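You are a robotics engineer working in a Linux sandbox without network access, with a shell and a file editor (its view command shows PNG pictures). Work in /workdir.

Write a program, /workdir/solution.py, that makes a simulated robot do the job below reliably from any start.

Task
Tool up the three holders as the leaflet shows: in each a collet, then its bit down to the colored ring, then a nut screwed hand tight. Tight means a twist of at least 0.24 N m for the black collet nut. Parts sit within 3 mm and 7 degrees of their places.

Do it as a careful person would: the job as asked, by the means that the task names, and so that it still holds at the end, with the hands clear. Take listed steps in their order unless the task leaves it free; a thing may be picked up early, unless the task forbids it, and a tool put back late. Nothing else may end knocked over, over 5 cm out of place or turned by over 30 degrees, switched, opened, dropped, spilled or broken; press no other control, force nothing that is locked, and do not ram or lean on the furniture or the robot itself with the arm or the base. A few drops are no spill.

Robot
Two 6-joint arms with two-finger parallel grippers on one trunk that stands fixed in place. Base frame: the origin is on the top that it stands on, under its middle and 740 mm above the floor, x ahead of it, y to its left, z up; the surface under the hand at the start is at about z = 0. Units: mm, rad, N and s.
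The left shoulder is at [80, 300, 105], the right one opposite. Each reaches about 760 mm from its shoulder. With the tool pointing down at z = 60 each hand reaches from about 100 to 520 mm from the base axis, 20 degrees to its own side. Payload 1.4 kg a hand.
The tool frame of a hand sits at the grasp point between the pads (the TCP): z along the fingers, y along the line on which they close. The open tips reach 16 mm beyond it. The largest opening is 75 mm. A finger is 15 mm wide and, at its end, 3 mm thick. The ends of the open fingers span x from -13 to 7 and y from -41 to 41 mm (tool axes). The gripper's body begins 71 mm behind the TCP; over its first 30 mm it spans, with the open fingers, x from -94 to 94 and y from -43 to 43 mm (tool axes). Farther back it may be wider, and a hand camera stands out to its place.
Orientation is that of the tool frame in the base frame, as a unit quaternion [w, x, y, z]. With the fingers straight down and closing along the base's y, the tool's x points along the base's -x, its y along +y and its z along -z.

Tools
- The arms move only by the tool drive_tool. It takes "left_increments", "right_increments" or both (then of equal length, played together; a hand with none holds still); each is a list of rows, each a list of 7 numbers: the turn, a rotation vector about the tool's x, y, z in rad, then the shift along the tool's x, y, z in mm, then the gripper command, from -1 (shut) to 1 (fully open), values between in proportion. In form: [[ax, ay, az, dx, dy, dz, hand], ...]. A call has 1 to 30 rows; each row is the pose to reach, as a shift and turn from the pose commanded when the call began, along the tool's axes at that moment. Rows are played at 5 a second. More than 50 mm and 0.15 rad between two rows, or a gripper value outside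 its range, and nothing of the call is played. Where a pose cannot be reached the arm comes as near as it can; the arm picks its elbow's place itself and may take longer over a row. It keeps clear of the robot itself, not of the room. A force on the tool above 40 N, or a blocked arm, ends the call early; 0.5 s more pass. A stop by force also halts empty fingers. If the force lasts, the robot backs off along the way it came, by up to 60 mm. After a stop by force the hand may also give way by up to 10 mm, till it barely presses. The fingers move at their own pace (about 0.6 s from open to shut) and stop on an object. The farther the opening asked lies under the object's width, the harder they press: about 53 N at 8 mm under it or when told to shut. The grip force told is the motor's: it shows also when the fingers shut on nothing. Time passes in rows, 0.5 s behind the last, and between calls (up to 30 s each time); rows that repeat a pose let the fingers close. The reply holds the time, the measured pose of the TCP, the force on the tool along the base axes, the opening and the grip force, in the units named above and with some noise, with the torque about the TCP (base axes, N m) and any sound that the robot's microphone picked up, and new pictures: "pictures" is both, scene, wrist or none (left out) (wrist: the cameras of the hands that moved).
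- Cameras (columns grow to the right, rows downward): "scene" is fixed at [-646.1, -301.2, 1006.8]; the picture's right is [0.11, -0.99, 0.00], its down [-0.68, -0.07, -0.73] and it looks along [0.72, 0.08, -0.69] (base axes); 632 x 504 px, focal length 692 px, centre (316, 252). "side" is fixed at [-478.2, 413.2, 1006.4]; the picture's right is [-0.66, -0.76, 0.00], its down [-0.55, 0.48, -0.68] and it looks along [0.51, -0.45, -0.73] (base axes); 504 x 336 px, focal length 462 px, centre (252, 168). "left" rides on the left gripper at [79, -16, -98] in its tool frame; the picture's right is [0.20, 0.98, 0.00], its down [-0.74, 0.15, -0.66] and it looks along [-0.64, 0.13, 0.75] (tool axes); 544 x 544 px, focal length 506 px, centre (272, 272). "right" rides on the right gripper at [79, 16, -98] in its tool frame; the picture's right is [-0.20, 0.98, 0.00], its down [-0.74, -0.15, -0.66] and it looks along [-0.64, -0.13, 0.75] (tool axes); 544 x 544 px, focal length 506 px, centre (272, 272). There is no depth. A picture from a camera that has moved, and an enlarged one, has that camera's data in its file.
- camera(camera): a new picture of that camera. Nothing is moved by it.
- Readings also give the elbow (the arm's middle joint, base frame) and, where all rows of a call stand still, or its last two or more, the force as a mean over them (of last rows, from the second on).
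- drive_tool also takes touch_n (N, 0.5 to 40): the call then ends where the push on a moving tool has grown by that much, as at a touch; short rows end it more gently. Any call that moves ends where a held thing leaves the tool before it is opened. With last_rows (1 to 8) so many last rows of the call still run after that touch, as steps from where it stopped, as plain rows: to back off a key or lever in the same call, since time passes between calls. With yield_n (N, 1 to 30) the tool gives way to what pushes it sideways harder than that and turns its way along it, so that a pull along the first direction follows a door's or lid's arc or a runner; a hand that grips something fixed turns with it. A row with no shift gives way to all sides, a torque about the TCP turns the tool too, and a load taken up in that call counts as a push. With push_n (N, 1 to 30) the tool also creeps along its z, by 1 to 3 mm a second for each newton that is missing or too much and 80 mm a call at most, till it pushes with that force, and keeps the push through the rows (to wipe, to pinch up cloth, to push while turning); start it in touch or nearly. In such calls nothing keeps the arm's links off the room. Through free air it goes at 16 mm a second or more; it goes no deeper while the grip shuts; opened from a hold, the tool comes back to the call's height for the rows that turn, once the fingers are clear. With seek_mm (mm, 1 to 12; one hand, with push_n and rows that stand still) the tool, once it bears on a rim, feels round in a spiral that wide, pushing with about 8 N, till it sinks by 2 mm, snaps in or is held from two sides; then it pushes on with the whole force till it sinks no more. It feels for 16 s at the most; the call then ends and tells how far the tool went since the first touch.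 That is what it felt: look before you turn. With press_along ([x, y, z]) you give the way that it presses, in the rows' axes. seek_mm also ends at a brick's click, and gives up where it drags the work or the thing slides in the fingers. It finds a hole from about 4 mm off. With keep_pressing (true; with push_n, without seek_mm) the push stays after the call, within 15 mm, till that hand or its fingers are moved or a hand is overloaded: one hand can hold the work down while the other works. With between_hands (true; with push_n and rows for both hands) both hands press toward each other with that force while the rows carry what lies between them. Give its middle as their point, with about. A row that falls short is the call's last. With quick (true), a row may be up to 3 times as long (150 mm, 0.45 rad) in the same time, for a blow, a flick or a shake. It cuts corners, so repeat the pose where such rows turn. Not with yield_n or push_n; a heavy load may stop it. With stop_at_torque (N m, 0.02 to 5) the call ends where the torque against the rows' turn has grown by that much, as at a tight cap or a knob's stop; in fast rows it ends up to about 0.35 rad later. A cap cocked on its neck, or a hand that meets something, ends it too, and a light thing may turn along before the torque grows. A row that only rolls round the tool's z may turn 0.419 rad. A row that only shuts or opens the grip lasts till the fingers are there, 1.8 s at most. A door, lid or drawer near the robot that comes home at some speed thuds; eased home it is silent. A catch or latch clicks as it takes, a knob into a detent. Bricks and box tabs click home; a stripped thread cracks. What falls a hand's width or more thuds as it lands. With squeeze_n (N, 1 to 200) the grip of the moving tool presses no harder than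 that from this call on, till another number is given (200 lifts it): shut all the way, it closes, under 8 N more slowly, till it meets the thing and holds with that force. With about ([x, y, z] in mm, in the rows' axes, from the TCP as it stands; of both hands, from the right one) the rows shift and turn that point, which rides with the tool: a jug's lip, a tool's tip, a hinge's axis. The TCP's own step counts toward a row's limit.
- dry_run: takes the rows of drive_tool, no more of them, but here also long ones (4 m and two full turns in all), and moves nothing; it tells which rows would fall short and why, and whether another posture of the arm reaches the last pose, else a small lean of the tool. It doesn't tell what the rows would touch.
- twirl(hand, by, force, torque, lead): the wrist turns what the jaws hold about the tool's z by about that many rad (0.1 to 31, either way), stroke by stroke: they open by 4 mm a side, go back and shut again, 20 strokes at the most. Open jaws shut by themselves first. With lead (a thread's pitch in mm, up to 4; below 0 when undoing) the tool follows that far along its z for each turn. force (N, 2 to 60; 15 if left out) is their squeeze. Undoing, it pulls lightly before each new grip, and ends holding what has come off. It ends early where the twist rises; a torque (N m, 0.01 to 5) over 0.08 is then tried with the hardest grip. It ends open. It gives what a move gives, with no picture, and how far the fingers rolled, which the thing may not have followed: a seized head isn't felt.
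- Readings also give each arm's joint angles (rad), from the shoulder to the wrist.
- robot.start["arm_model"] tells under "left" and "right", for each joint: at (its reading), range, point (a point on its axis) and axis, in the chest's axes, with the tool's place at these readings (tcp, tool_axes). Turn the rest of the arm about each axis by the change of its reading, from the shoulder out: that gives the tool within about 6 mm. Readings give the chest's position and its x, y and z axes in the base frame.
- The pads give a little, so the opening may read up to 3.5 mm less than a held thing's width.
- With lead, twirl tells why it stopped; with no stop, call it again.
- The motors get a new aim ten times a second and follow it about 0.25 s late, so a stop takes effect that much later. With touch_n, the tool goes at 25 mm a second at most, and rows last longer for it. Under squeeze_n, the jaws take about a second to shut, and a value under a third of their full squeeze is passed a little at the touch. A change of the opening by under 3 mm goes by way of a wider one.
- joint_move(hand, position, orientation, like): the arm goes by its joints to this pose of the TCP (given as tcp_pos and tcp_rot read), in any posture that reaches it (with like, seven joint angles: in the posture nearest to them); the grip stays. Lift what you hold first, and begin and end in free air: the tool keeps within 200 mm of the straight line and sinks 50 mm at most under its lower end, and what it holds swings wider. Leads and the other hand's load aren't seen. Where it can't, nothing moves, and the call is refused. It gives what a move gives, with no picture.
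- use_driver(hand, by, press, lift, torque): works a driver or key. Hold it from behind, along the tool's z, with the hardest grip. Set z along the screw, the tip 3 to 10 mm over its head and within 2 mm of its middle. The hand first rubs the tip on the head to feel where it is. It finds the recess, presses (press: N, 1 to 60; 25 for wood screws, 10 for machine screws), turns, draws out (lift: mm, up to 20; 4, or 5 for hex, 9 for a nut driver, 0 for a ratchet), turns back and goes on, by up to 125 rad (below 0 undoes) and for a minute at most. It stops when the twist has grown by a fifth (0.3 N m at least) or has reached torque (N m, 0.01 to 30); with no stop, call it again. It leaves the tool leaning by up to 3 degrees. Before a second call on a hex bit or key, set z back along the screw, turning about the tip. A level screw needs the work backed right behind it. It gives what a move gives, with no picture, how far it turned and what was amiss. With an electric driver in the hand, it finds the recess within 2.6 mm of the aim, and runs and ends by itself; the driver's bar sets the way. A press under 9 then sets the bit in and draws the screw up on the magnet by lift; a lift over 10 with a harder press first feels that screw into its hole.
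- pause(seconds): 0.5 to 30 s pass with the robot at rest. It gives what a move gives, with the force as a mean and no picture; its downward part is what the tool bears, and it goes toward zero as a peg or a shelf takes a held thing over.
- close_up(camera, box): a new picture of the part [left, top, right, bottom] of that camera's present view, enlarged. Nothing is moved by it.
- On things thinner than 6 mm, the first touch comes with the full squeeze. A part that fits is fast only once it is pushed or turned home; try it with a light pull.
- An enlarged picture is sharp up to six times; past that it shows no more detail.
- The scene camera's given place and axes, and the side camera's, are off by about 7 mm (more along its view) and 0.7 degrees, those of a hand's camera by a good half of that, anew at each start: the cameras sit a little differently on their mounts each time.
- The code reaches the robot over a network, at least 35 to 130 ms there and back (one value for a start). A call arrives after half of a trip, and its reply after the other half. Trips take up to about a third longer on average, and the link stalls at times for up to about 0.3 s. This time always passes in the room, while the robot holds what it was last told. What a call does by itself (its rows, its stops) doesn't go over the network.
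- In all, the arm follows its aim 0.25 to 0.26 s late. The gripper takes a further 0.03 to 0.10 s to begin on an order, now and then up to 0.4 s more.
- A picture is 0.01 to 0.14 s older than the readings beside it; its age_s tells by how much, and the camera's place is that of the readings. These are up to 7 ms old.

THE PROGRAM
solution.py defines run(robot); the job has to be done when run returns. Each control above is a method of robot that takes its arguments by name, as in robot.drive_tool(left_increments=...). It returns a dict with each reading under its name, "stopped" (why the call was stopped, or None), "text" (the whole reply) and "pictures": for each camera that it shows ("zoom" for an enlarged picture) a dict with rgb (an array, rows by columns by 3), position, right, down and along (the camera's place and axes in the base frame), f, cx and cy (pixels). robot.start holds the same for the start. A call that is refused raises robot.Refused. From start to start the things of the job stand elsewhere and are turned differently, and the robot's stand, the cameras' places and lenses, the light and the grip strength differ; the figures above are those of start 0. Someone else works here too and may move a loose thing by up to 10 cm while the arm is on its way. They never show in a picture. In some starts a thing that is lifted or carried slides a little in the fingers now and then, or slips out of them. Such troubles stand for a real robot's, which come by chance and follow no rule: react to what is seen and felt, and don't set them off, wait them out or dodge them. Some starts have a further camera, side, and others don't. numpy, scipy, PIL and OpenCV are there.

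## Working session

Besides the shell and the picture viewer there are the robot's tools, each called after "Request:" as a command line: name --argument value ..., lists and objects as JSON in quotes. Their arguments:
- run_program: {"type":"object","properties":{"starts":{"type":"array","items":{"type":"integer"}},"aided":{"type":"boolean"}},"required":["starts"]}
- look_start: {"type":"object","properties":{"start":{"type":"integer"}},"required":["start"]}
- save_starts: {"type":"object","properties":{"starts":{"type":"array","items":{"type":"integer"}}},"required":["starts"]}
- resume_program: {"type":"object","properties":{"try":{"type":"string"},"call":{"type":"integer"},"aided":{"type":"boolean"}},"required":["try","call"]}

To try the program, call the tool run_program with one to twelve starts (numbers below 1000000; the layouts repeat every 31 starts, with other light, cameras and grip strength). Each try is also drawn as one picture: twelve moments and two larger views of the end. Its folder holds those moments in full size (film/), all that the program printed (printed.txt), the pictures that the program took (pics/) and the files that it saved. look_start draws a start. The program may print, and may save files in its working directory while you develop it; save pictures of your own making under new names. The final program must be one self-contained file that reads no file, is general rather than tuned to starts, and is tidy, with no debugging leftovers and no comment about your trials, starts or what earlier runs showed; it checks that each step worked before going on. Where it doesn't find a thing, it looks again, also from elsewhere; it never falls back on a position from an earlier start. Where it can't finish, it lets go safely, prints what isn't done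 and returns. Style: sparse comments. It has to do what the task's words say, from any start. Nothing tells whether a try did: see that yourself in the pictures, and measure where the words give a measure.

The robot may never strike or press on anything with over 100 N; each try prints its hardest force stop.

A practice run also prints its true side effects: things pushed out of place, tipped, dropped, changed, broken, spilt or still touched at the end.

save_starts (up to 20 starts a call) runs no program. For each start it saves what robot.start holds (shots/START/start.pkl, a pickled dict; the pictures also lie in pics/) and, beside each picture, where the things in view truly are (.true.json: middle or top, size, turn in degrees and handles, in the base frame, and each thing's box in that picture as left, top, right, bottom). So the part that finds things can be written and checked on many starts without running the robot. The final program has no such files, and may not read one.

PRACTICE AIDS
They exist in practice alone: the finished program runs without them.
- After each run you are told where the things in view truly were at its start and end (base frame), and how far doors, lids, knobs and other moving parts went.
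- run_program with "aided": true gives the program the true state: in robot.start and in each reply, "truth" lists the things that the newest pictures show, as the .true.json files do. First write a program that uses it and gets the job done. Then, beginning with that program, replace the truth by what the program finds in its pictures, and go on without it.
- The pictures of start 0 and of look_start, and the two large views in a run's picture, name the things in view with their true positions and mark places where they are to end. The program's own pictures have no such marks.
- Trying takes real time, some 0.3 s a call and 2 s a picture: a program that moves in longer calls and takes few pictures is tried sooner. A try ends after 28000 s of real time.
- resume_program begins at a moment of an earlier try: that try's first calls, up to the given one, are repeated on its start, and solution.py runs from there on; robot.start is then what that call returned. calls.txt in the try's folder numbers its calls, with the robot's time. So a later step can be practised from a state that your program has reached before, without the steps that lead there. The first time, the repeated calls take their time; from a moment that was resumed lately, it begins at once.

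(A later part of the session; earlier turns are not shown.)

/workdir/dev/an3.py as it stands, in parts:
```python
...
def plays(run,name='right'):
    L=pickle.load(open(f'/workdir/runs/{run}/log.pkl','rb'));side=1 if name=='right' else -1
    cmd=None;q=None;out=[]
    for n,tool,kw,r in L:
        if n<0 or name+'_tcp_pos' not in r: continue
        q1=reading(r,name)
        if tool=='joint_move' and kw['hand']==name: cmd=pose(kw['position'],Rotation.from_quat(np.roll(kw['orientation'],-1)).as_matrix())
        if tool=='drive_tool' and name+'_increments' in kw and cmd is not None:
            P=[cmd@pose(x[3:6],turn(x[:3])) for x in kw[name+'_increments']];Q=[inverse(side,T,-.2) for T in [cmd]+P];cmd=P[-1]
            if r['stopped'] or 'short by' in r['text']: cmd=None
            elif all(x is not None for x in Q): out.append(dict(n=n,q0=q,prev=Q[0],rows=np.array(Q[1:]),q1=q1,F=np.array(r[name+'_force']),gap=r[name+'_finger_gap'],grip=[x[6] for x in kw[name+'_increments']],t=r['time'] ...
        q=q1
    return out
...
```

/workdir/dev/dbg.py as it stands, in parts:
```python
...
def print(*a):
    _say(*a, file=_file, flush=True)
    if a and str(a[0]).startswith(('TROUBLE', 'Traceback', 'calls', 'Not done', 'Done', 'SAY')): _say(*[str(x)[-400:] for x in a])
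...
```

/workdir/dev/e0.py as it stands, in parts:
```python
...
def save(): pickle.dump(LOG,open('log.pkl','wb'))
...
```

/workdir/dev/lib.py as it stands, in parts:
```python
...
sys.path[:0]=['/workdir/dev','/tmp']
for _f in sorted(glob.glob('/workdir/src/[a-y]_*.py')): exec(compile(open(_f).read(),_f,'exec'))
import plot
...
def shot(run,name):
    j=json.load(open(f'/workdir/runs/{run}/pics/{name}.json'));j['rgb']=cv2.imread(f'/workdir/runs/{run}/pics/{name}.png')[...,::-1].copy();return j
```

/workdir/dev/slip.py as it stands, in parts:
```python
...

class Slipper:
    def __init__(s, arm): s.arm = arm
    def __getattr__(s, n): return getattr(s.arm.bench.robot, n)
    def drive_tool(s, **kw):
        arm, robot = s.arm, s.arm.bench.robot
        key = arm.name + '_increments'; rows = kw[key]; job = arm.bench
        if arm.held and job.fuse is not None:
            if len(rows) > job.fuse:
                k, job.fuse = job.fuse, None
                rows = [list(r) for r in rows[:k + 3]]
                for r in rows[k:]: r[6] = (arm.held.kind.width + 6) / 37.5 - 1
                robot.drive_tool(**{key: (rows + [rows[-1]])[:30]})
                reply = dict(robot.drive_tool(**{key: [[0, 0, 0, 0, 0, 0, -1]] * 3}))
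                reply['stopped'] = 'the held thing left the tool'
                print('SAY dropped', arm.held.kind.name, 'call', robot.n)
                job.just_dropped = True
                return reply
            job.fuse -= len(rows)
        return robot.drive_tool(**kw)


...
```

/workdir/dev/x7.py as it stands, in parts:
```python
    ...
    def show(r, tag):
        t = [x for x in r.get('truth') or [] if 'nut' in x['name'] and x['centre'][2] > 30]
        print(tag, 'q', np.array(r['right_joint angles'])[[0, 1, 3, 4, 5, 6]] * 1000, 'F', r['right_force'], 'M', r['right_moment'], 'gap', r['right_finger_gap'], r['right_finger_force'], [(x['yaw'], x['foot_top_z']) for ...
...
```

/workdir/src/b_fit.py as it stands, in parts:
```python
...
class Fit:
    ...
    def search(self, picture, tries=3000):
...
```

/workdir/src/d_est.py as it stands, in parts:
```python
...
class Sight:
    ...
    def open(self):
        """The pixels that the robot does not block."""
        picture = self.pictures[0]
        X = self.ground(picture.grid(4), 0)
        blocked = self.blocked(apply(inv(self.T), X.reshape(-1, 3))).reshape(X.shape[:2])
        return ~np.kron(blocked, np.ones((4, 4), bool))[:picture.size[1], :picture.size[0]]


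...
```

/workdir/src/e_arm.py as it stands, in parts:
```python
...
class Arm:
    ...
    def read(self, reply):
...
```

```bash
cd /workdir; cat > dev/show.sh <<'E'
#!/bin/bash
# usage: show.sh run from_call to_call  (condensed log)
python3 - "$@" <<'P'
import re,sys
run,a,b=sys.argv[1],int(sys.argv[2]),int(sys.argv[3]); mode=sys.argv[4] if len(sys.argv)>4 else ''
n=0; last=''; fits=[]
def flush():
    global fits
    if fits:
        best=max(fits,key=lambda l: float(re.search(r'score (\S+)',l)[1]))
        if 'f' in mode or len(fits)>3: print(f'   [{len(fits)} fits]',re.sub(r'\s+',' ',best)[:110])
    fits=[]
for l in open(f'/workdir/runs/{run}/log.txt'):
    l=l.rstrip()
    m=re.search(r'(?:call|glide|TRUTH|!!) (\d+)',l)
    if m: n=int(m[1])
    if not a<=n<=b: continue
    if 'fit#' in l:
        if 'F' in mode: print(re.sub(r'\s+',' ',l)[:120])
        else: fits.append(l)
        continue
    flush()
    if 'TRUTH' in l:
        t=l.split(None,2)[2]
        if t==last: continue
        last=t
    if ('glide' in l or 'settle' in l) and 'g' not in mode: continue
    if l.startswith(' ['): continue
    print(re.sub(r' +',' ',l)[:170])
P
E
chmod +x dev/show.sh; dev/show.sh 025_start17 100 262
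```

```text
 TRUTH 100 spring co[348, 44, 9]y117t84
SAY dropped collet call 100
TROUBLE the collet has slipped out
> recover call 100 t 170
> look_at call 104 t 175
   [18 fits]  fit#103 call 105 nb=6 score 0.90 n 451 moved [2.54 0.91 1.06] [-0.01 0.5 -0.68] |u| 1.0
   [17 fits]  fit#121 call 107 nb=6 score 0.90 n 354 moved [ 0.72 -0.37 0.35] [ 0.04 -0.13 -0.12] |u| 0.6
> look_at call 109 t 178
PLAN collet 85 inf [343.98 44.96 9.67] right [ 0. 0. 36.] None
> drag call 110 t 187
DRAG 2.4495575165307013 [343.98 44.96 9.67] 34.5 381.69161830961076 54.99999999999999 -0.16274038845830033
 > look_at call 110 t 187
 > park call 110 t 187
 > park call 113 t 203
   [30 fits]  fit#163 call 118 nb=1 score 0.75 n 138 moved [ 1.88 -3.17 -7.64] [ 5.38 -14.48 -1.52] |u| 2.8
 TRUTH 122 spring co[335, 37, 9]y129t84
 pinched [ 3.08 -2.2 4.65] [0.5 0.1 0.5] 0.0
 TRUTH 123 spring co[323, 39, 9]y152t84
 dragged [-0.82 0.26 -1.37] [ 0.6 0.4 -0.8]
   [16 fits]  fit#175 call 125 nb=1 score 0.92 n 162 moved [ 0.5 0.16 -1.54] [0.1 0.01 0.05] |u| 0.5
> look_at call 126 t 229
 > park call 126 t 229
PLAN collet 85 inf [316.27 41.06 9.67] right [ 0. 0. 36.] None
> drag call 128 t 243
DRAG -1.4774698354167382 [316.27 41.06 9.67] 34.5 364.30903448485765 52.0 -0.30686584139092016
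 > park call 128 t 243
   [15 fits]  fit#196 call 131 nb=1 score 0.83 n 120 moved [-1.93 -1.23 0.04] [-2.69 5.47 -0.95] |u| 1.0
 TRUTH 132 spring co[323, 37, 9]y148t84
 TRUTH 133 spring co[323, 37, 9]y147t84
 TRUTH 134 spring co[307, 29, 9]y118t84
 pinched [ 3.08 -3.27 4.82] [-0.4 0.1 -0.1] 0.0
 TRUTH 135 spring co[306, 29, 9]y120t84
 dragged [ 0.35 0.64 -2.1 ] [-0.3 0.6 -0.1]
   [16 fits]  fit#208 call 137 nb=1 score 0.88 n 164 moved [-0.96 -0.22 -1.07] [ 0.03 0.02 -0.01] |u| 1.0
PLAN collet 85 9.390734780837835 [296.24 30.72 9.67] right [110. 0. 0.] [[ 0.12 0.13 0.98 285. ]
> pick call 138 t 273
 > park call 138 t 273
   [15 fits]  fit#237 call 142 nb=1 score 0.86 n 154 moved [-0.13 -0.39 1.5 ] [-2.61 0.44 0.4 ] |u| 0.9
 TRUTH 148 spring co[306, 28, 9]y120t84
 TRUTH 149 spring co[305, 28, 21]y120t84
> set_down call 150 t 308
 TRUTH 151 spring co[290, -481, 50]y81t85
 in hand [-0.48 -0.29 12.61] axis [-0.93 0. 0.37]
 TRUTH 152 spring co[300, -481, 16]y80t83
 TRUTH 153 spring co[303, -482, 17]y81t83
 TRUTH 154 spring co[301, -481, 9]y81t84
 > release call 154 t 320
PLAN collet 85 1.848805473497201 [ 299.5 -481.2 9.67] right [74. 0. 0.] None
> pick call 156 t 324
   [16 fits]  fit#255 call 158 nb=1 score 0.79 n 134 moved [-0.02 -2.45 -1.94] [ 0.53 11.3 -17.82] |u| 2.6
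 TRUTH 164 spring co[301, -481, 9]y80t84
 TRUTH 165 spring co[301, -481, 22]y80t84
> insert call 166 t 343
 in hand [ 4.68 -0.41 8.93] axis [-0.98 -0.02 -0.22]
 in hand [ 4.75 -0.38 8.75] axis [-0.98 -0.02 -0.22]
 in hand [ 5.57 -0.04 7.27] axis [-0.96 -0.01 -0.26]
 gate 78.0 [ 0.34 -0.42 76.45] [-0.4 0.5 -1.1]
 gate 78.0 [ 2.2 0.34 76.21] [-0.4 0. 0.2]
 in hand [ 5.63 -0. 7.15] axis [-0.96 -0. -0.27]
 gate 78.0 [-1.26 0.26 76.39] [ 0.4 1.6 -0.4]
 gate 78.0 [ 0.48 0.66 76.18] [-0.9 0.6 1. ]
 in hand [ 5.68 -0.01 7.05] axis [-0.96 -0.01 -0.27]
 gate 78.0 [ 0.61 0.79 76.42] [-0.9 -1.7 -0.6]
 gate 78.0 [ 2.35 1.09 76.36] [-0.3 0.3 -1.2]
 in hand [ 5.8 -0.12 7.64] axis [-0.98 -0.02 -0.21]
 gate 78.0 [-0.47 -0.99 75.69] [-1.6 -0.7 0. ]
 gate 78.0 [ 0.46 -0.09 75.3 ] [-2.7 -2.2 3. ]
 in hand [ 5.04 -0.25 8.34] axis [-0.97 -0.01 -0.23]
 gate 78.0 [-0.15 0.07 75.66] [-2.7 -0.2 1.3]
 gate 78.0 [ 0.05 -0.28 75.29] [-7.4 -0.2 2.7]
 in hand [ 5.54 -0.04 7.29] axis [-0.96 0. -0.27]
 in hand [ 5.61 -0. 7.26] axis [-0.96 0. -0.26]
 gate 78.0 [ 0.66 0.66 76.54] [-0.6 0.1 0.5]
 gate 78.0 [ 2.42 1.66 76.22] [-1.5 -0.3 -1.1]
 in hand [5.56 0.02 7.29] axis [-0.96 0. -0.27]
TROUBLE the collet does not go in
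> recover call 234 t 430
> insert call 236 t 433
 in hand [5.9 0.1 6.65] axis [-0.96 -0. -0.26]
 in hand [ 5.63 -0.06 7.29] axis [-0.96 -0. -0.27]
 gate 78.0 [ 0.27 0.18 76.4 ] [ 0. -0.7 0. ]
 gate 78.0 [ 1.74 0.51 76.21] [-0.4 0.5 -0.3]
 in hand [ 5.47 -0.04 7.37] axis [-0.96 0. -0.27]
 gate 78.0 [-0.99 -0.27 71.7 ] [0.1 0.1 0.5]
 seat 57.5 [-2.37 -0.3 55.55] [-13.1 -2.8 5.3]
> release call 251 t 454
> survey call 253 t 458
 > look_at call 254 t 458
   [5 fits]  fit#314 call 255 nb=1 score 0.90 n 166 moved [-1.16 -0.08 0.75] [ 0.05 -0. -0.05] |u| 1.0
heights [None, np.float64(57.50702549418135)] 55.5 59.0
SAY OK collet 85 calls 167
PLAN blue bit -85 0.12626611044052802 [151.64 41.77 36.15] right [ 16. 156. 36.] None
> pick call 256 t 464
```

```bash
cd /workdir && dev/show.sh 025_start17 166 185 Fg | head -50; ls runs/025_start17/fit2[6-7]*; dev/show.sh 025_start17 268 440 | head -120
```

```text
 glide 166 [ 318.29 -484.38 91.42] err [ 1.5 -1.44 -1.13] F [-1.3 1.4 -0.4] gap 19.4
> insert call 166 t 343
 fit#258 call 169 nb=1 score 0.67 n 284 moved [-0.76 0.16 -2.66] [ 2.94 -0.68 0. ] |u| 2.5
 fit#259 call 169 nb=1 score 0.60 n 288 moved [-0.52 0.81 -5.3 ] [ 0.06 -0.02 0.01] |u| 1.0
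 in hand [ 4.68 -0.41 8.93] axis [-0.98 -0.02 -0.22]
 fit#260 call 169 nb=6 score 0.90 n 196 moved [ 1.5 -0.09 0.52] [ 0.32 -0.03 0.23] |u| 1.4
 fit#261 call 169 nb=1 score 0.92 n 196 moved [-0.01 -0. 0.01] [ 0.04 -0.01 0.01] |u| 0.2
 glide 170 [ 359.82 -243.13 114.16] err [-1.95 -0.62 -4.13] F [1.3 0.3 0.2] gap 19.4
 settle True 3 [-2.6 -1.04 -4.27] -> [-0.22 0.2 -0.44]
 fit#262 call 175 nb=1 score 0.65 n 284 moved [ 0.01 0.06 -0.19] [-0.04 -0.02 0.06] |u| 0.2
 fit#263 call 175 nb=1 score 0.57 n 286 moved [ 0.13 0.47 -1.99] [-2.83 0.43 0.45] |u| 0.8
 in hand [ 4.75 -0.38 8.75] axis [-0.98 -0.02 -0.22]
 fit#264 call 175 nb=6 score 0.66 n 141 moved [ 0.18 -1.37 2.22] [ 0.16 -0.04 -0.06] |u| 1.9
 fit#265 call 175 nb=1 score 0.65 n 141 moved [ 0. -0.07 0.2 ] [-0. -0. 0.01] |u| 0.3
 settle True 1 [-2.96 0.75 -0.21] -> [-0.39 -0.21 -0.19]
 fit#266 call 178 nb=1 score 0.62 n 286 moved [ 0.17 0.32 -1.68] [-2.56 0.68 -0.21] |u| 1.9
 fit#267 call 178 nb=1 score 0.59 n 282 moved [ 0.11 0.37 -1.84] [-2.69 0.48 0.28] |u| 0.7
 in hand [ 5.57 -0.04 7.27] axis [-0.96 -0.01 -0.26]
 fit#268 call 178 nb=6 score 0.60 n 134 moved [ 0.12 -0.67 1.13] [ 0.1 0.02 -0.1 ] |u| 1.1
 fit#269 call 178 nb=1 score 0.58 n 132 moved [-0. -0.04 0.09] [ 0.02 -0. -0. ] |u| 0.2
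 settle True 7 [-0.53 -0.41 -0.1 ] -> [-0.11 -0.06 1.38]
 gate 78.0 [ 0.34 -0.42 76.45] [-0.4 0.5 -1.1]
 gate 78.0 [ 2.2 0.34 76.21] [-0.4 0. 0.2]
runs/025_start17/fit260_169.jpg
runs/025_start17/fit261_169.jpg
runs/025_start17/fit262_175.jpg
runs/025_start17/fit263_175.jpg
runs/025_start17/fit264_175.jpg
runs/025_start17/fit265_175.jpg
runs/025_start17/fit266_178.jpg
runs/025_start17/fit267_178.jpg
runs/025_start17/fit268_178.jpg
runs/025_start17/fit269_178.jpg
runs/025_start17/fit270_190.jpg
runs/025_start17/fit271_190.jpg
runs/025_start17/fit272_190.jpg
runs/025_start17/fit273_190.jpg
runs/025_start17/fit274_196.jpg
runs/025_start17/fit275_196.jpg
runs/025_start17/fit276_196.jpg
runs/025_start17/fit277_196.jpg
runs/025_start17/fit278_209.jpg
runs/025_start17/fit279_209.jpg
 TRUTH 268 blue dril[178, -81, 6]y-35t90
SAY dropped blue bit call 268
TROUBLE the blue bit has slipped out
> recover call 268 t 492
 TRUTH 269 blue dril[178, -81, 6]y-35t91
> look_at call 272 t 496
   [13 fits]  fit#320 call 273 nb=5 score 0.95 n 349 moved [-0.16 -1.08 -1.43] [-0.04 0.06 0.01] |u| 1.4
PLAN blue bit -85 13.191717400890935 [172.47 -82.64 6. ] left [110. 0. 0.] [[ -0. -0.25 -0.97 -15. ]
> pick call 274 t 501
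 > park call 274 t 501
 TRUTH 283 blue dril[178, -81, 6]y-35t90
 TRUTH 284 blue dril[178, -80, 42]y-35t91
> set_down call 285 t 532
 > park call 285 t 532
 TRUTH 287 blue dril[-8, -119, 49]y-103t91
 in hand [ 0.84 0.04 14.21] axis [-0.94 0.01 0.35]
 TRUTH 288 blue dril[-16, -118, 13]y-104t90
 TRUTH 289 blue dril[-16, -116, 6]y-104t90
 > release call 289 t 544
PLAN blue bit -85 1.9478441203257737 [ -24.44 -116.58 6. ] right [74. 0. 48.] None
> pick call 291 t 547
 > park call 291 t 547
 TRUTH 301 blue dril[-16, -116, 7]y-104t90
 TRUTH 302 blue dril[-16, -116, 45]y-104t90
> insert call 303 t 583
 in hand [ 3.24 -0.41 12.83] axis [-0.97 -0. -0.25]
 in hand [ 3.39 -0.42 12.66] axis [-0.97 -0. -0.25]
 in hand [ 3.32 -0.4 12.72] axis [-0.97 0. -0.25]
 gate 112.8 [ 2.12 0.91 112.29] [-1.6 -0.5 0.7]
 gate 112.8 [ 3.79 1.87 112.07] [-1.3 1. 0.1]
 in hand [ 3.48 -0.36 12.55] axis [-0.97 0. -0.25]
 in hand [ 3.4 -0.38 12.67] axis [-0.97 0. -0.25]
 gate 112.8 [ 2.22 2.25 113.03] [-1.8 -0.8 0.5]
 gate 112.8 [ 4.27 3.27 113.1 ] [-1.8 -0.3 -0.1]
 in hand [ 3.84 -0.2 12.18] axis [-0.97 -0. -0.25]
 in hand [ 3.41 -0.33 12.68] axis [-0.97 -0. -0.25]
 gate 112.8 [ 1.37 0.54 112.27] [-1. -0.8 0.4]
 gate 112.8 [ 1.95 0.8 112.16] [-1.6 0.1 -0.9]
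 in hand [ 3.52 -0.33 12.59] axis [-0.97 0. -0.25]
 in hand [ 2.9 -0.54 14.55] axis [-0.95 0.01 -0.31]
 gate 112.8 [ 1.63 1.06 112.08] [-1.7 -1. 1. ]
 gate 112.8 [ 2.71 2.31 112.03] [ 0.5 -1. 0.5]
 in hand [ 2.95 -0.53 14.51] axis [-0.95 0.01 -0.31]
 gate 112.8 [ -0.52 0.13 110.42] [-2.5 -1.3 -0.1]
 gate 112.8 [ -0.18 0.26 110.28] [-4.1 -3.2 0.1]
TROUBLE the blue bit does not go in
> recover call 365 t 664
> insert call 367 t 667
 in hand [ 3.26 -0.34 12.97] axis [-0.97 0. -0.25]
 in hand [ 1.92 -0.55 14.64] axis [-0.96 0. -0.27]
 gate 112.8 [ -0.4 -0.34 109.6 ] [-2.3 -1.6 0.2]
 seat 88.5 [ 4.55 8.02 108.29] [-2.3 -2.3 3.8]
 in hand [ 0.96 -0.68 15.67] axis [-1. -0.01 0.04]
TROUBLE a pose is out of reach
> recover call 381 t 684
> insert call 383 t 688
TROUBLE a pose is out of reach
> recover call 383 t 688
> put_aside call 384 t 690
 > set_down call 384 t 690
 TRUTH 385 blue dril[203, -333, 54]y2t92
 TRUTH 386 blue dril[202, -333, 54]y1t92
 in hand [ 3.05 -0.4 12.79] axis [-1. -0.01 0.07]
 TRUTH 387 blue dril[201, -336, 15]y1t90
 TRUTH 388 blue dril[195, -333, 6]y1t93
 > release call 388 t 702
 TRUTH 389 blue dril[195, -333, 6]y1t90
PLAN blue bit -85 1.5332131055034268 [ 189.87 -337.17 6. ] right [66. 0. 36.] None
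> pick call 390 t 706
 TRUTH 402 blue dril[195, -333, 6]y0t90
 TRUTH 403 blue dril[196, -334, 44]y0t90
> insert call 404 t 730
 in hand [ 4.23 -0.18 14.09] axis [-0.92 0. -0.39]
 in hand [ 4.29 -0.32 14. ] axis [-0.92 0.01 -0.39]
 gate 112.8 [ 0.92 2.35 112.47] [ 0.4 -2.5 1. ]
 gate 112.8 [ 1.89 3.53 112.28] [-0.1 -3.8 -0.5]
 in hand [ 4.19 -0.33 14.17] axis [-0.92 0.01 -0.39]
 gate 112.8 [ 0.91 1.32 111.75] [-0.7 -0.5 0.6]
 gate 112.8 [ 1.97 2.71 111.32] [-1.4 -1.9 -0.9]
 in hand [ 3.41 -0.46 16.09] axis [-0.89 0.01 -0.46]
 in hand [ 2.2 -0.54 16.65] axis [-0.9 0.01 -0.44]
 gate 112.8 [ 0.59 0.86 110.43] [ 0.4 -0.3 0.4]
 gate 112.8 [ 0.67 0.97 106.22] [ 0.6 -0.1 -0.2]
 seat 88.5 [ 0.91 1.14 87.59] [-0.5 -0.8 0.6]
> release call 435 t 774
> survey call 437 t 777
heights [np.float64(89.13786486794918)] 86.5 90.0
SAY OK blue bit -85 calls 182
PLAN green bit 0 1.4470052034302672 [186.58 5.58 32.9 ] right [16. 0. 24.] None
> pick call 438 t 777
```

```bash
cd /workdir && ls runs/025_start17/fit*_3[01]*.jpg | tail -20 | xargs -n1 basename | tr '\n' ' '; dev/show.sh 025_start17 303 320 F | head -30; cat > dev/stack.py <<'E'
import sys,glob
from PIL import Image
run=sys.argv[1]; ims=[]
for k in sys.argv[2:]:
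    f=glob.glob(f'/workdir/runs/{run}/fit{int(k):03d}_*.jpg')[0] if k.isdigit() else f'/workdir/runs/{run}/pics/{k}.png'
    ims.append(Image.open(f).convert('RGB'))
W=max(1088,max(i.width for i in ims)); x=y=h=0; pos=[]
for im in ims:
    if x+im.width>W: x=0; y+=h; h=0
    pos.append((x,y)); x+=im.width; h=max(h,im.height)
O=Image.new('RGB',(W,y+h))
for im,p in zip(ims,pos): O.paste(im,p)
O.save('/workdir/v/s.png')
E
k=$(ls runs/025_start17/fit*_31[0-9].jpg | head -1 | sed -E 's/.*fit([0-9]+)_.*/\1/'); python3 dev/stack.py 025_start17 266 $k
```

```text
fit339_306.jpg fit340_306.jpg fit341_306.jpg fit342_306.jpg fit343_312.jpg fit344_312.jpg fit345_312.jpg fit346_312.jpg fit347_316.jpg fit348_316.jpg fit349_316.jpg > insert call 303 t 583
 fit#339 call 306 nb=1 score 0.73 n 252 moved [-0.56 0.09 -1.1 ] [ 0.74 -0.25 0.16] |u| 1.2
 fit#340 call 306 nb=1 score 0.76 n 252 moved [-0.58 0.11 -1.31] [ 0.92 -0.27 0.1 ] |u| 0.8
 in hand [ 3.24 -0.41 12.83] axis [-0.97 -0. -0.25]
 fit#341 call 306 nb=7 score 0.69 n 83 moved [-0.97 -0.35 -0.19] [-0.01 -0.02 0.04] |u| 0.9
 fit#342 call 306 nb=2 score 0.68 n 83 moved [-0.02 -0. 0.02] [ 0. -0. 0.01] |u| 0.1
 fit#343 call 312 nb=1 score 0.74 n 254 moved [-0.02 -0.01 -0.11] [ 0.08 -0.01 -0.02] |u| 0.1
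 fit#344 call 312 nb=1 score 0.76 n 254 moved [-0.04 0. -0.22] [ 0.15 -0. -0.07] |u| 0.1
 in hand [ 3.39 -0.42 12.66] axis [-0.97 -0. -0.25]
 fit#345 call 312 nb=7 score 0.70 n 295 moved [-0.8 -3.34 3.23] [ 0.18 -0.08 -0.03] |u| 3.8
 fit#346 call 312 nb=2 score 0.71 n 296 moved [ 0. -0.29 0.56] [ 0.06 -0.01 -0. ] |u| 1.0
 fit#347 call 316 nb=1 score 0.75 n 254 moved [0.03 0.02 0.09] [-0.1 0.05 -0.06] |u| 0.1
 in hand [ 3.32 -0.4 12.72] axis [-0.97 0. -0.25]
 fit#348 call 316 nb=7 score 0.78 n 335 moved [-0.31 -3.07 2.08] [ 0.62 -0.14 -0.06] |u| 3.6
 fit#349 call 316 nb=2 score 0.75 n 281 moved [ 0.01 -0.17 0.28] [ 0.13 -0.02 -0.02] |u| 0.9
 gate 112.8 [ 2.12 0.91 112.29] [-1.6 -0.5 0.7]
 gate 112.8 [ 3.79 1.87 112.07] [-1.3 1. 0.1]
```

View /workdir/v/s.png

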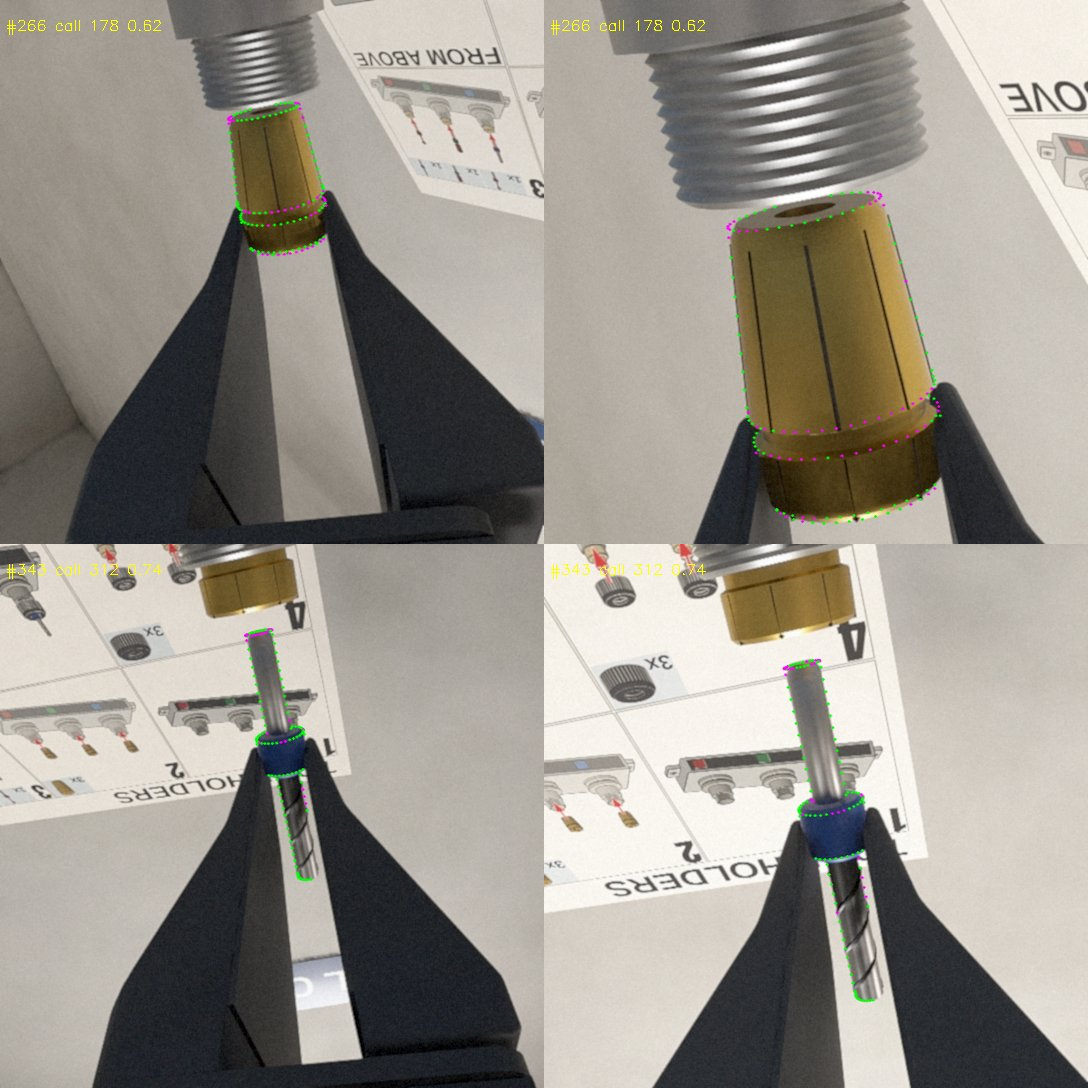

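```bash
cd /workdir && dev/show.sh 025_start24 165 420 | grep -v "in hand" | head -130
```

```text
> insert call 169 t 304
SAY dropped blue bit call 173
TROUBLE the held thing left the tool
> recover call 173 t 312
> insert call 176 t 315
TROUBLE the blue bit does not go in
> recover call 306 t 484
> insert call 307 t 486
```

```bash
cd /workdir && dev/show.sh 025_start17 555 575 | head -20; echo; dev/show.sh 025_start20 140 165 | head -30; echo; dev/show.sh 025_start28 293 305 | head; echo; dev/show.sh 025_start24 20 58 | head -40
```

```text
> insert call 557 t 1009
 TRUTH 558 red ball [363, -158, 6]y-149t90
 !! 558 drive_tool ['heard: thud']
SAY dropped red bit call 559
TROUBLE the red bit has slipped out
> recover call 559 t 1015
> look_at call 563 t 1019
> look_at call 566 t 1023
   [17 fits]  fit#511 call 567 nb=1 score 0.92 n 131 moved [1.28 0.48 0.16] [-0. -0.02 0. ] |u| 1.1
> look_at call 568 t 1030
> look_at call 569 t 1038
   [14 fits]  fit#530 call 570 nb=1 score 0.85 n 167 moved [-1.16 2.61 0.65] [ 0.02 0.02 -0.01] |u| 2.5
> look_at call 571 t 1041
> look_at call 574 t 1048

 TRUTH 142 blue dril[206, 47, 6]y-140t93
 TRUTH 143 blue dril[200, 43, 6]y-142t90
SAY dropped blue bit call 143
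TROUBLE the blue bit has slipped out
> recover call 143 t 254
> look_at call 147 t 258
   [14 fits]  fit#159 call 148 nb=1 score 0.97 n 170 moved [-0.38 -0.68 0.1 ] [0.07 0.09 0.04] |u| 0.7
PLAN blue bit -85 2.927409994440677 [195.73 23.45 17. ] right [74. 0. 48.] None
> pick call 149 t 265
   [13 fits]  fit#184 call 154 nb=1 score 0.86 n 127 moved [0.74 4.96 2.82] [-0.12 3.21 -6.75] |u| 1.7
TROUBLE the blue bit is not where it was
> recover call 154 t 278
> look_at call 155 t 281
PLAN blue bit -85 inf [194.62 40.81 6. ] right [ 0. 0. -36.] None
> drag call 156 t 288
TROUBLE the blue bit is out of reach
> recover call 156 t 288
> look_at call 157 t 292
PLAN blue bit -85 inf [194.62 41.09 6. ] right [ 0. 0. 132.] None
> drag call 158 t 295
TROUBLE the blue bit is out of reach
> recover call 158 t 295
> look_at call 159 t 298
PLAN blue bit -85 inf [194.75 40.99 6. ] right [ 0. 0. 144.] None
> drag call 160 t 303
TROUBLE the blue bit is out of reach
> recover call 160 t 303
> look_at call 161 t 306
PLAN blue bit -85 inf [194.77 40.67 6. ] right [ 0. 0. 144.] None
> drag call 162 t 310

> insert call 293 t 487
 TRUTH 294 green san[235, -53, 6]y51t90
 !! 294 drive_tool ['heard: thud']
SAY dropped green bit call 295
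TROUBLE the green bit has slipped out
> recover call 295 t 491
> look_at call 299 t 495
   [16 fits]  fit#249 call 300 nb=4 score 0.96 n 100 moved [ 0.64 0.19 -0.28] [-0.03 0.01 0.17] |u| 0.8
> look_at call 301 t 499
PLAN green bit 0 inf [234.35 -53.06 6. ] right [ 0. 0. -180.] None

> insert call 20 t 28
 in hand [ 1.04 0.19 12.51] axis [-0.14 -0. -0.99]
SAY dropped collet call 24
TROUBLE the collet has slipped out
> recover call 24 t 36
 > survey call 28 t 40
heights [np.float64(57.50129933511258)] 55.5 59.0
SAY OK collet -85 calls 17
PLAN collet 0 0.0018657954566167827 [ 312.41 -210.33 15.5 ] right [ 8. 24. 12.] None
> pick call 29 t 40
 TRUTH 37 spring co[339, -250, 11]y58t87
TROUBLE the collet has slipped out
> recover call 37 t 57
 TRUTH 38 spring co[343, -252, 9]y61t84
 !! 38 joint_move stopped (right hand): the held thing left the tool; the commanded pose is now the measured one
   [16 fits]  fit#31 call 41 nb=5 score 0.85 n 878 moved [ 0.07 -0.49 0.6 ] [-0.2 -0.11 0.12] |u| 1.0
PLAN collet 0 0.18998383192358212 [335.03 -54.14 15.5 ] right [ 8. 72. 0.] None
> pick call 42 t 61
   [15 fits]  fit#47 call 45 nb=1 score 0.92 n 223 moved [ 0.4 -0.2 -1.21] [ 0.11 -0.03 -0.03] |u| 0.4
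   [15 fits]  fit#63 call 47 nb=1 score 0.91 n 180 moved [-0.55 -2.37 -2.94] [0.13 0.28 0.33] |u| 1.1
TROUBLE the collet is not where it was
> recover call 47 t 72
PLAN collet 0 0.5711467970248291 [378.12 -27.07 15.5 ] right [ 16. 108. 24.] None
> pick call 48 t 74
   [15 fits]  fit#91 call 51 nb=1 score 0.90 n 239 moved [ 0.03 0.27 -0.41] [-0. 0.08 0.12] |u| 0.5
```

```bash
cd /workdir && dev/show.sh 025_start24 169 200 g | head -24; echo ...; dev/show.sh 025_start24 420 560 g | grep -v settle | tail -75 | cut -c1-150; ls runs/025_start17/pics | grep -E '^(6[3-9]|7[0-9])[0-9].*png' | tr '\n' ' ' | cut -c1-400; ls runs/025_start17/fit511* runs/025_start20/fit184* runs/025_start20/fit159* runs/025_start28/fit24[0-9]*|tr '\n' ' '
```

```text
 glide 169 [289.97 33.97 114.73] err [ 0.19 -1.25 -0.75] F [1.8 2.7 1.3] gap 10.5
> insert call 169 t 304
 in hand [ 0.79 0.04 13.35] axis [-0.26 -0. -0.97]
SAY dropped blue bit call 173
 glide 173 [ 393.57 -124.05 134.75] err [2.12 0.7 1.48] F [ 0.8 -0.2 4.3] gap 4.6
TROUBLE the held thing left the tool
> recover call 173 t 312
 glide 176 [ 395.9 -123.57 156.7 ] err [ 0.31 -0.05 -0.41] F [ 0.2 -0.7 0. ] gap 4.6
> insert call 176 t 315
 in hand [0.53 0. 8.71] axis [-0.33 -0. -0.94]
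 glide 179 [ 393.38 -125.3 130.62] err [-1.12 -0.03 6.09] F [0.3 0.7 3.3] gap 4.6
 settle False 10 [-0.82 0.22 6.12] -> [-0.43 -0.01 6.04]
 in hand [0.5 0.01 8.78] axis [-0.34 0. -0.94]
 glide 192 [ 393.26 -125.17 129.85] err [-0.72 -0.08 6.82] F [4.4 2.2 8.5] gap 4.6
 settle False 10 [-0.58 0.06 6.83] -> [0.59 0.04 6.56]
...
> pick call 468 t 712
 glide 470 [ 254.46 -344.64 46.59] err [-2.34 -0.54 -0.25] F [-1. -0.1 -0.4] gap 31.6
 glide 471 [ 260.27 -347.24 29.86] err [ 0.15 0.55 -0.45] F [ 2.1 0.5 -1.1] gap 31.6
 TRUTH 474 spring co[336, -150, 9]y132t84 blue dril[250, -349, 6]y-2t90
 TRUTH 475 spring co[336, -150, 9]y132t84 blue dril[249, -350, 44]y-2t91
 TRUTH 476 spring co[336, -150, 9]y132t84
 glide 476 [ 255.11 -338.92 86.99] err [ 1.34 -0.59 0.14] F [ 0.3 -0.7 -0.2] gap 10.5
> insert call 476 t 728
 in hand [ 3.07 0.01 14.27] axis [-0.95 -0. -0.31]
TROUBLE the rack does not show
> recover call 478 t 734
> insert call 479 t 735
 in hand [ 3.09 0.03 14.28] axis [-0.95 0. -0.31]
TROUBLE the rack does not show
> recover call 481 t 738
> insert call 482 t 739
 in hand [ 3.11 0.11 13.09] axis [-0.97 -0.01 -0.26]
 glide 485 [ 387.42 -128.25 128.28] err [-0.52 0.1 -1.28] F [ 0.1 -1.1 0.5] gap 10.5
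 in hand [ 3.51 0.18 12.57] axis [-0.97 -0.01 -0.25]
 gate 112.8 [ -0.73 0.37 107.68] [-0.2 0.6 0.2]
 glide 493 [ 387.68 -128.75 98.53] err [-0.34 0.34 -2.53] F [ 1.9 -0.3 0.8] gap 10.5
 seat 88.5 [-0.75 0.09 82.83] [ 1.9 -0.3 0.8]
> release call 493 t 754
 glide 495 [ 362.48 -139.72 131.69] err [1.18 0.54 1.28] F [ 0.8 -0.1 0. ] gap 25.7
> survey call 495 t 758
 > look_at call 496 t 758
   [6 fits]  fit#387 call 497 nb=1 score 0.89 n 162 moved [-1.13 -0.6 0.24] [0.08 0.04 0.03] |u| 1.0
 > look_at call 498 t 762
   [6 fits]  fit#396 call 500 nb=1 score 0.90 n 172 moved [-0.95 -6.69 1.67] [-0.36 -0. 0.06] |u| 3.7
heights [np.float64(82.83500122765875), np.float64(81.5030930855941), np.float64(81.65572471233372)] 86.5 90.0
TROUBLE the blue bit does not sit in its place
> recover call 500 t 767
> look_at call 501 t 769
   [13 fits]  fit#397 call 502 nb=5 score 0.98 n 365 moved [ 0.1 0.53 -0.31] [-0.19 0.05 0.07] |u| 0.8
> look_at call 505 t 773
   [5 fits]  fit#417 call 506 nb=1 score 0.92 n 166 moved [ 0.33 -1.3 0.29] [ 0.02 -0.09 -0.06] |u| 1.1
> look_at call 506 t 782
   [4 fits]  fit#422 call 507 nb=1 score 0.94 n 163 moved [0.01 0.31 0.55] [ 0.06 -0.05 -0.03] |u| 0.6
> look_at call 507 t 786
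> look_at call 508 t 791
> look_at call 511 t 796
> look_at call 512 t 803
   [4 fits]  fit#435 call 514 nb=1 score 0.91 n 165 moved [ 0.31 -0.77 0.49] [ 0.02 -0.04 -0.04] |u| 0.8
> look_at call 514 t 812
> look_at call 517 t 818
 > park call 517 t 818
> look_at call 521 t 833
 > park call 521 t 833
> look_at call 523 t 845
> look_at call 526 t 853
> look_at call 528 t 862
> look_at call 529 t 867
> look_at call 532 t 873
 > park call 532 t 873
> look_at call 535 t 890
 > park call 535 t 890
TROUBLE no blue bit is to be found
> recover call 537 t 902
SAY FAILED blue bit -85 calls 379
PLAN green bit 0 1.6179249558177742 [336.76 6.44 32.9 ] right [16. 12. 12.] None
> pick call 538 t 904
 glide 541 [331.07 10.03 72.53] err [-0.65 -0.54 -0.88] F [-0.5 0.2 -1.4] gap 31.3
 glide 542 [335.97 8.55 57.22] err [-0.26 -0.38 -2.44] F [2.6 2.2 1.1] gap 31.3
 glide 548 [326.79 12.5 114.48] err [-0.1 0.36 -0.87] F [-0.4 -1.4 -1.9] gap 10.8
> insert call 548 t 924
SAY dropped green bit call 550
TROUBLE the green bit has slipped out
> recover call 550 t 930
 > survey call 554 t 934
heights [np.float64(88.33763678156882)] 86.5 90.0
SAY OK green bit 0 calls 17
PLAN red bit 85 1.2405596818737106 [265.89 76.87 34.15] right [ 16. -180. 12.] None
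> pick call 555 t 934
 glide 558 [270.67 72.2 72.83] err [ 0.07 -2.59 -4.4 ] F [-1.5 -2.9 -2.5] gap 31.3
 glide 559 [269.09 75.62 57.4 ] err [-0.06 -0.88 -2.08] F [-1.3 -0.7 -0.7] gap 31.3
630_right.png 631_zoom.png 632_right.png 634_right.png 636_right.png 638_right.png 640_right.png 642_right.png 645_right.png 647_right.png 649_right.png 651_right.png 653_right.png 656_right.png 657_right.png 659_right.png 661_right.png 662_right.png 676_right.png 677_zoom.png 679_right.png 680_zoom.png 681_right.png 688_right.png 689_zoom.png 697_right.png 698_zoom.png 712_right.png 713_zoom.png 
runs/025_start17/fit511_567.jpg runs/025_start20/fit159_148.jpg runs/025_start20/fit184_154.jpg runs/025_start28/fit240_278.jpg runs/025_start28/fit241_278.jpg runs/025_start28/fit242_278.jpg runs/025_start28/fit243_283.jpg runs/025_start28/fit244_283.jpg runs/025_start28/fit245_284.jpg runs/025_start28/fit246_284.jpg runs/025_start28/fit247_285.jpg runs/025_start28/fit248_300.jpg runs/025_start28/fit249_300.jpg 
```

```bash
cd /workdir && grep -n "call 300" runs/025_start28/log.txt | cut -c1-70 | head -20; python3 dev/stack.py 025_start17 511 530; cp v/s.png v/s1.png; python3 dev/stack.py 025_start20 159 184; python3 - <<'E'
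from PIL import Image
a,b=Image.open('/workdir/v/s1.png'),Image.open('/workdir/v/s.png')
O=Image.new('RGB',(1088,a.height+b.height)); O.paste(a,(0,0)); O.paste(b,(0,a.height)); O.resize((816,O.height*3//4)).save('/workdir/v/s.png')
E
```

```text
525:   fit#248 call 300 nb=8 score 0.88 n 419 moved [-0.45 -1.56 -1.1 
526:   fit#249 call 300 nb=4 score 0.96 n 100 moved [ 0.64  0.19 -0.28
527:   fit#250 call 300 nb=1 score 0.21 n 147 moved [ 8.62 -3.16 -0.89
528:   fit#251 call 300 nb=1 score 0.31 n 59 moved [3.65 5.52 2.87] [ 
```

View /workdir/v/s.png

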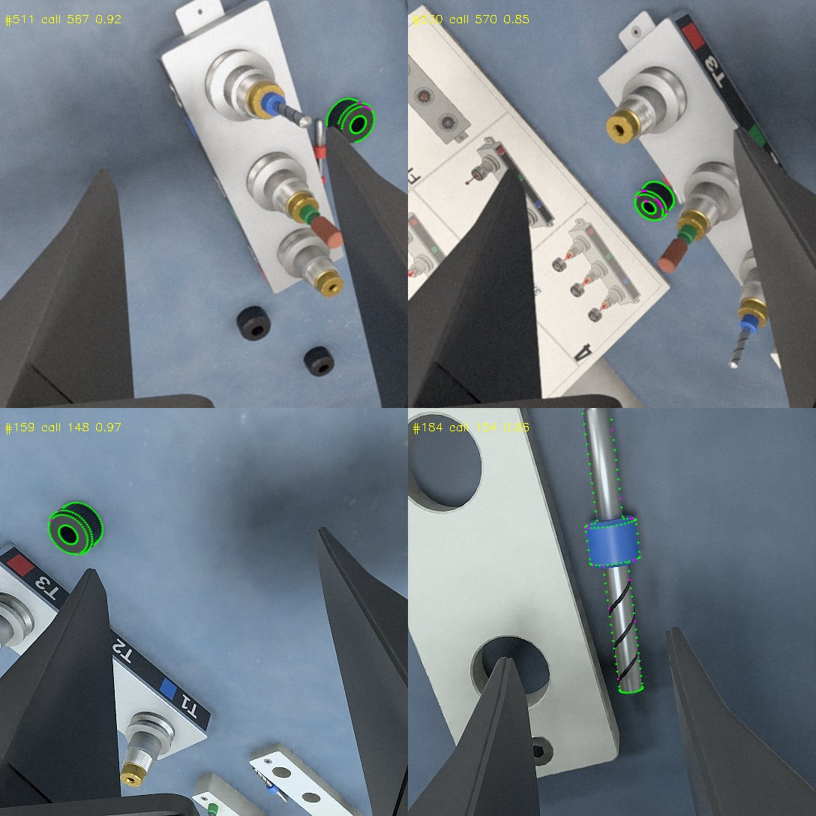

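```bash
cd /workdir && python3 - <<'E'
import glob,re,numpy as np,collections
num=lambda s: np.array([float(v) for v in re.findall(r'-?\d+\.?\d*(?:e-?\d+)?',s)])
R=collections.defaultdict(list)
for f in sorted(glob.glob('runs/02[2-5]_*/log.txt')):
    cur=None
    for l in open(f):
        if l.startswith('PLAN'): kind=l.split()[1]; kind='bit' if kind in('blue','green','red') else kind
        if '> insert' in l: cur=dict(t=None,n=0,run=f[5:16])
        if cur is not None:
            if 'in hand' in l:
                a=num(l.split('axis')[1]); cur['n']+=1
                if cur['t'] is None: cur['t']=round(np.degrees(np.arctan2(-a[0],-a[2]))/8)*8
            if '> release' in l or 'TROUBLE' in l:
                if cur['t'] is not None and 'slipped' not in l and 'left the' not in l: R[kind,cur['t']].append(str(cur['n'])+('x' if 'TROUBLE' in l else ''))
                cur=None
for k in sorted(R): print(k,' '.join(sorted(R[k])))
E
grep -h "^PLAN" runs/025_*/log.txt | grep -E " (6\.|9\.[0-9]+|17\.5|10\.5) *\]" | cut -c1-90 | awk '{$4=sprintf("%.1f",$4); print}' | grep -v inf | head -50
```

```text
('bit', 8) 2 2 2 2 2 2x
('bit', 16) 10x 2 2 2 2 2 2 2 2 2 2 2 2 2 2 2 2 2 2 2 2 2 2 2 2 2 2 2 2 2 2 2 2 2 2 2 2 3 3 3
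('bit', 24) 10x 2 2 2 2 2 2 2 2 2
('bit', 32) 4
('bit', 40) 2
('bit', 48) 3
('bit', 56) 10x 3 3 5 6
('bit', 64) 5
('bit', 72) 10x 1x 1x 2 3x
('collet', 8) 2 2 2 2 2 2 2 2 2 2 2 2 2 2 2 2 2 2 2 2 2 2 2 2 2 2 2 2
('collet', 16) 2 2 2 2 2 2 2 2 2 2 2 2 2 2 2 2 2
('collet', 24) 2 2 2 2 2 2 2 2 2
('collet', 32) 2 2 2 2 2
('collet', 40) 2 2
('collet', 48) 2
('collet', 56) 2
('collet', 64) 2
('collet', 72) 3
('collet', 80) 10x
('nut', 0) 2
('nut', 8) 2 2 2 2 2 2 2 2 2 2 2 2 2 2 2 2 2 2 2 2
('nut', 16) 2 2 2 2 2 2 2 2 2 2 2 2
('nut', 24) 2 2 2 2 2 2 2 2
('nut', 32) 2 2 2 2
('nut', 40) 2 2 2 2 2 2 2 2
('nut', 48) 2 2 2 2 3
('nut', 56) 2
PLAN collet 85 0.0 [343.98 44.96 9.67] right [ 0. 0. 36.] None
PLAN collet 85 0.0 [316.27 41.06 9.67] right [ 0. 0. 36.] None
PLAN collet 85 9.4 [296.24 30.72 9.67] right [110. 0. 0.] [[ 0.12
PLAN collet 85 1.8 [ 299.5 -481.2 9.67] right [74. 0. 0.] None
PLAN blue bit -85.0 13.191717400890935 [172.47 -82.64 6. ] left [110. 0. 0.] [[ -0.
PLAN blue bit -85.0 1.9478441203257737 [ -24.44 -116.58 6. ] right [74. 0. 48.] None
PLAN blue bit -85.0 1.5332131055034268 [ 189.87 -337.17 6. ] right [66. 0. 36.] None
PLAN green bit 0.0 5.464463858197133 [347.2 -69.41 6. ] right [-70. 180. 180.] [[ -0.
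PLAN green bit 0.0 1.8988409632574172 [ 156.14 -479.27 6. ] right [58. 0. 24.] None
PLAN nut -85 0.0 [ 378.97 -359.88 10.5 ] right [ 8. -12. 36.] None
PLAN nut -85 0.2 [ 501.55 -413.38 10.5 ] right [ 8. -36. 24.] None
PLAN nut -85 0.6 [ 314.07 -313.65 10.5 ] right [24. 36. 60.] None
PLAN nut 0 0.3 [ 369.99 -124.6 10.5 ] right [ 8. 36. 24.] None
PLAN collet 85 6.7 [424.59 106.49 9.67] left [ 51. 0. -72.] None
PLAN red bit 85.0 6.1603177583949495 [ 281.97 -416.27 6. ] right [-90. 180. 180.] [[ 0
PLAN red bit 85.0 2.678837993936849 [ 169.82 -128.76 6. ] right [51. 0. 60.] None
PLAN nut 0 0.0 [ 366.43 -248.9 10.5 ] right [ 8. -12. 24.] None
PLAN nut 0 0.2 [ 359.04 -249.3 10.5 ] right [ 8. -12. 72.] None
PLAN nut 85 0.1 [ 558.97 -254.21 10.5 ] right [16. 0. 12.] None
PLAN nut 85 0.3 [456.52 8.89 10.5 ] right [16. 48. 12.] None
PLAN collet 85 1.5 [ 342.95 -247.32 9.67] right [74. 0. 0.] None
PLAN collet 85 0.0 [ 418.99 -238.64 9.67] right [ 0. 0. -180.] None
PLAN collet 85 7.4 [ 431.3 -257.75 9.67] right [-70. 180. 180.] [[ -0.0
PLAN collet 85 2.6 [ 185.64 -372.06 9.67] right [58. 0. 24.] None
PLAN blue bit -85.0 6.225544082452776 [ 371.26 -209.94 6. ] right [110. 0. 0.] [[
PLAN blue bit -85.0 2.8737833859023016 [ 253.82 -349.31 6. ] right [74. 0. 36.] None
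PLAN nut 0 0.1 [509.21 -74.68 10.5 ] right [16. 12. 12.] None
PLAN blue bit -85.0 8.665600692861922 [240.43 -68.84 6. ] right [-90. 180. 180.] [[ -0.
PLAN blue bit -85.0 2.11220333798838 [ 304.61 -484.88 6. ] right [58. 0. 36.] None
PLAN nut -85 0.0 [ 491.49 -339.2 10.5 ] right [ 8. 0. 36.] None
PLAN nut -85 0.2 [ 518.57 -359.09 10.5 ] right [ 16. -12. 36.] None
PLAN nut 85 0.5 [ 602.19 -519.27 10.5 ] right [ 37. -24. 12.] None
PLAN nut 85 0.7 [ 650.53 -386.19 10.5 ] right [ 37. -12. 24.] None
```

```bash
cd /workdir && cat > dev/off.py <<'E'
"""Offline: thaw a frozen job from a drop test."""
import glob, json, pickle, sys, types, numpy as np
from PIL import Image
np.set_printoptions(precision=2, suppress=True, linewidth=200)
def load():
    src=''.join(open(f).read() for f in sorted(glob.glob('/workdir/src/[a-y]_*.py')))+open('/workdir/dev/slip.py').read().split('class Slipper')[0]
    m=types.ModuleType('sol'); sys.modules['sol']=m; exec(compile(src,'sol','exec'),m.__dict__); return m
def shot(run,name):
    d=json.load(open(f'/workdir/runs/{run}/pics/{name}.json')); d['rgb']=np.array(Image.open(f'/workdir/runs/{run}/pics/{name}.png').convert('RGB')); return d
def reply(run,n):
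    return next(l[3] for l in pickle.load(open(f'/workdir/runs/{run}/log.pkl','rb')) if l[0]==n)
E
ls runs/025_start20/*.pkl | xargs -n1 basename | tr '\n' ' '; grep -n "" runs/025_start20/calls.txt | sed -n '152,156p' | cut -c1-150; ls runs/025_start20/pics | grep png | sed -n '45,62p' | tr '\n' ' '; cat runs/025_start20/pics/$(ls runs/025_start20/pics | grep 'right.json' | sed -n 5p) | cut -c1-500
```

```text
job143.pkl job191.pkl job21.pkl job227.pkl job338.pkl job385.pkl job58.pkl job97.pkl log.pkl 152:152 276.5 s drive_tool
153:153 278.5 s drive_tool
154:154 278.8 s close_up
155:155 280.8 s drive_tool
156:156 288.2 s drive_tool
124_zoom.png 127_left.png 130_left.png 131_zoom.png 132_left.png 141_left.png 143_zoom.png 147_left.png 148_zoom.png 154_left.png 155_zoom.png 161_right.png 162_right.png 177_right.png 178_right.png 179_zoom.png 183_right.png 184_right.png {"position": [141.9, -238.2, 150.7], "right": [-0.2082, 0.9751, 0.0756], "down": [0.6371, 0.0765, 0.767], "along": [0.7421, 0.2078, -0.6373], "f": 505.9, "cx": 272.0, "cy": 272.0, "age_s": 0.025}
```

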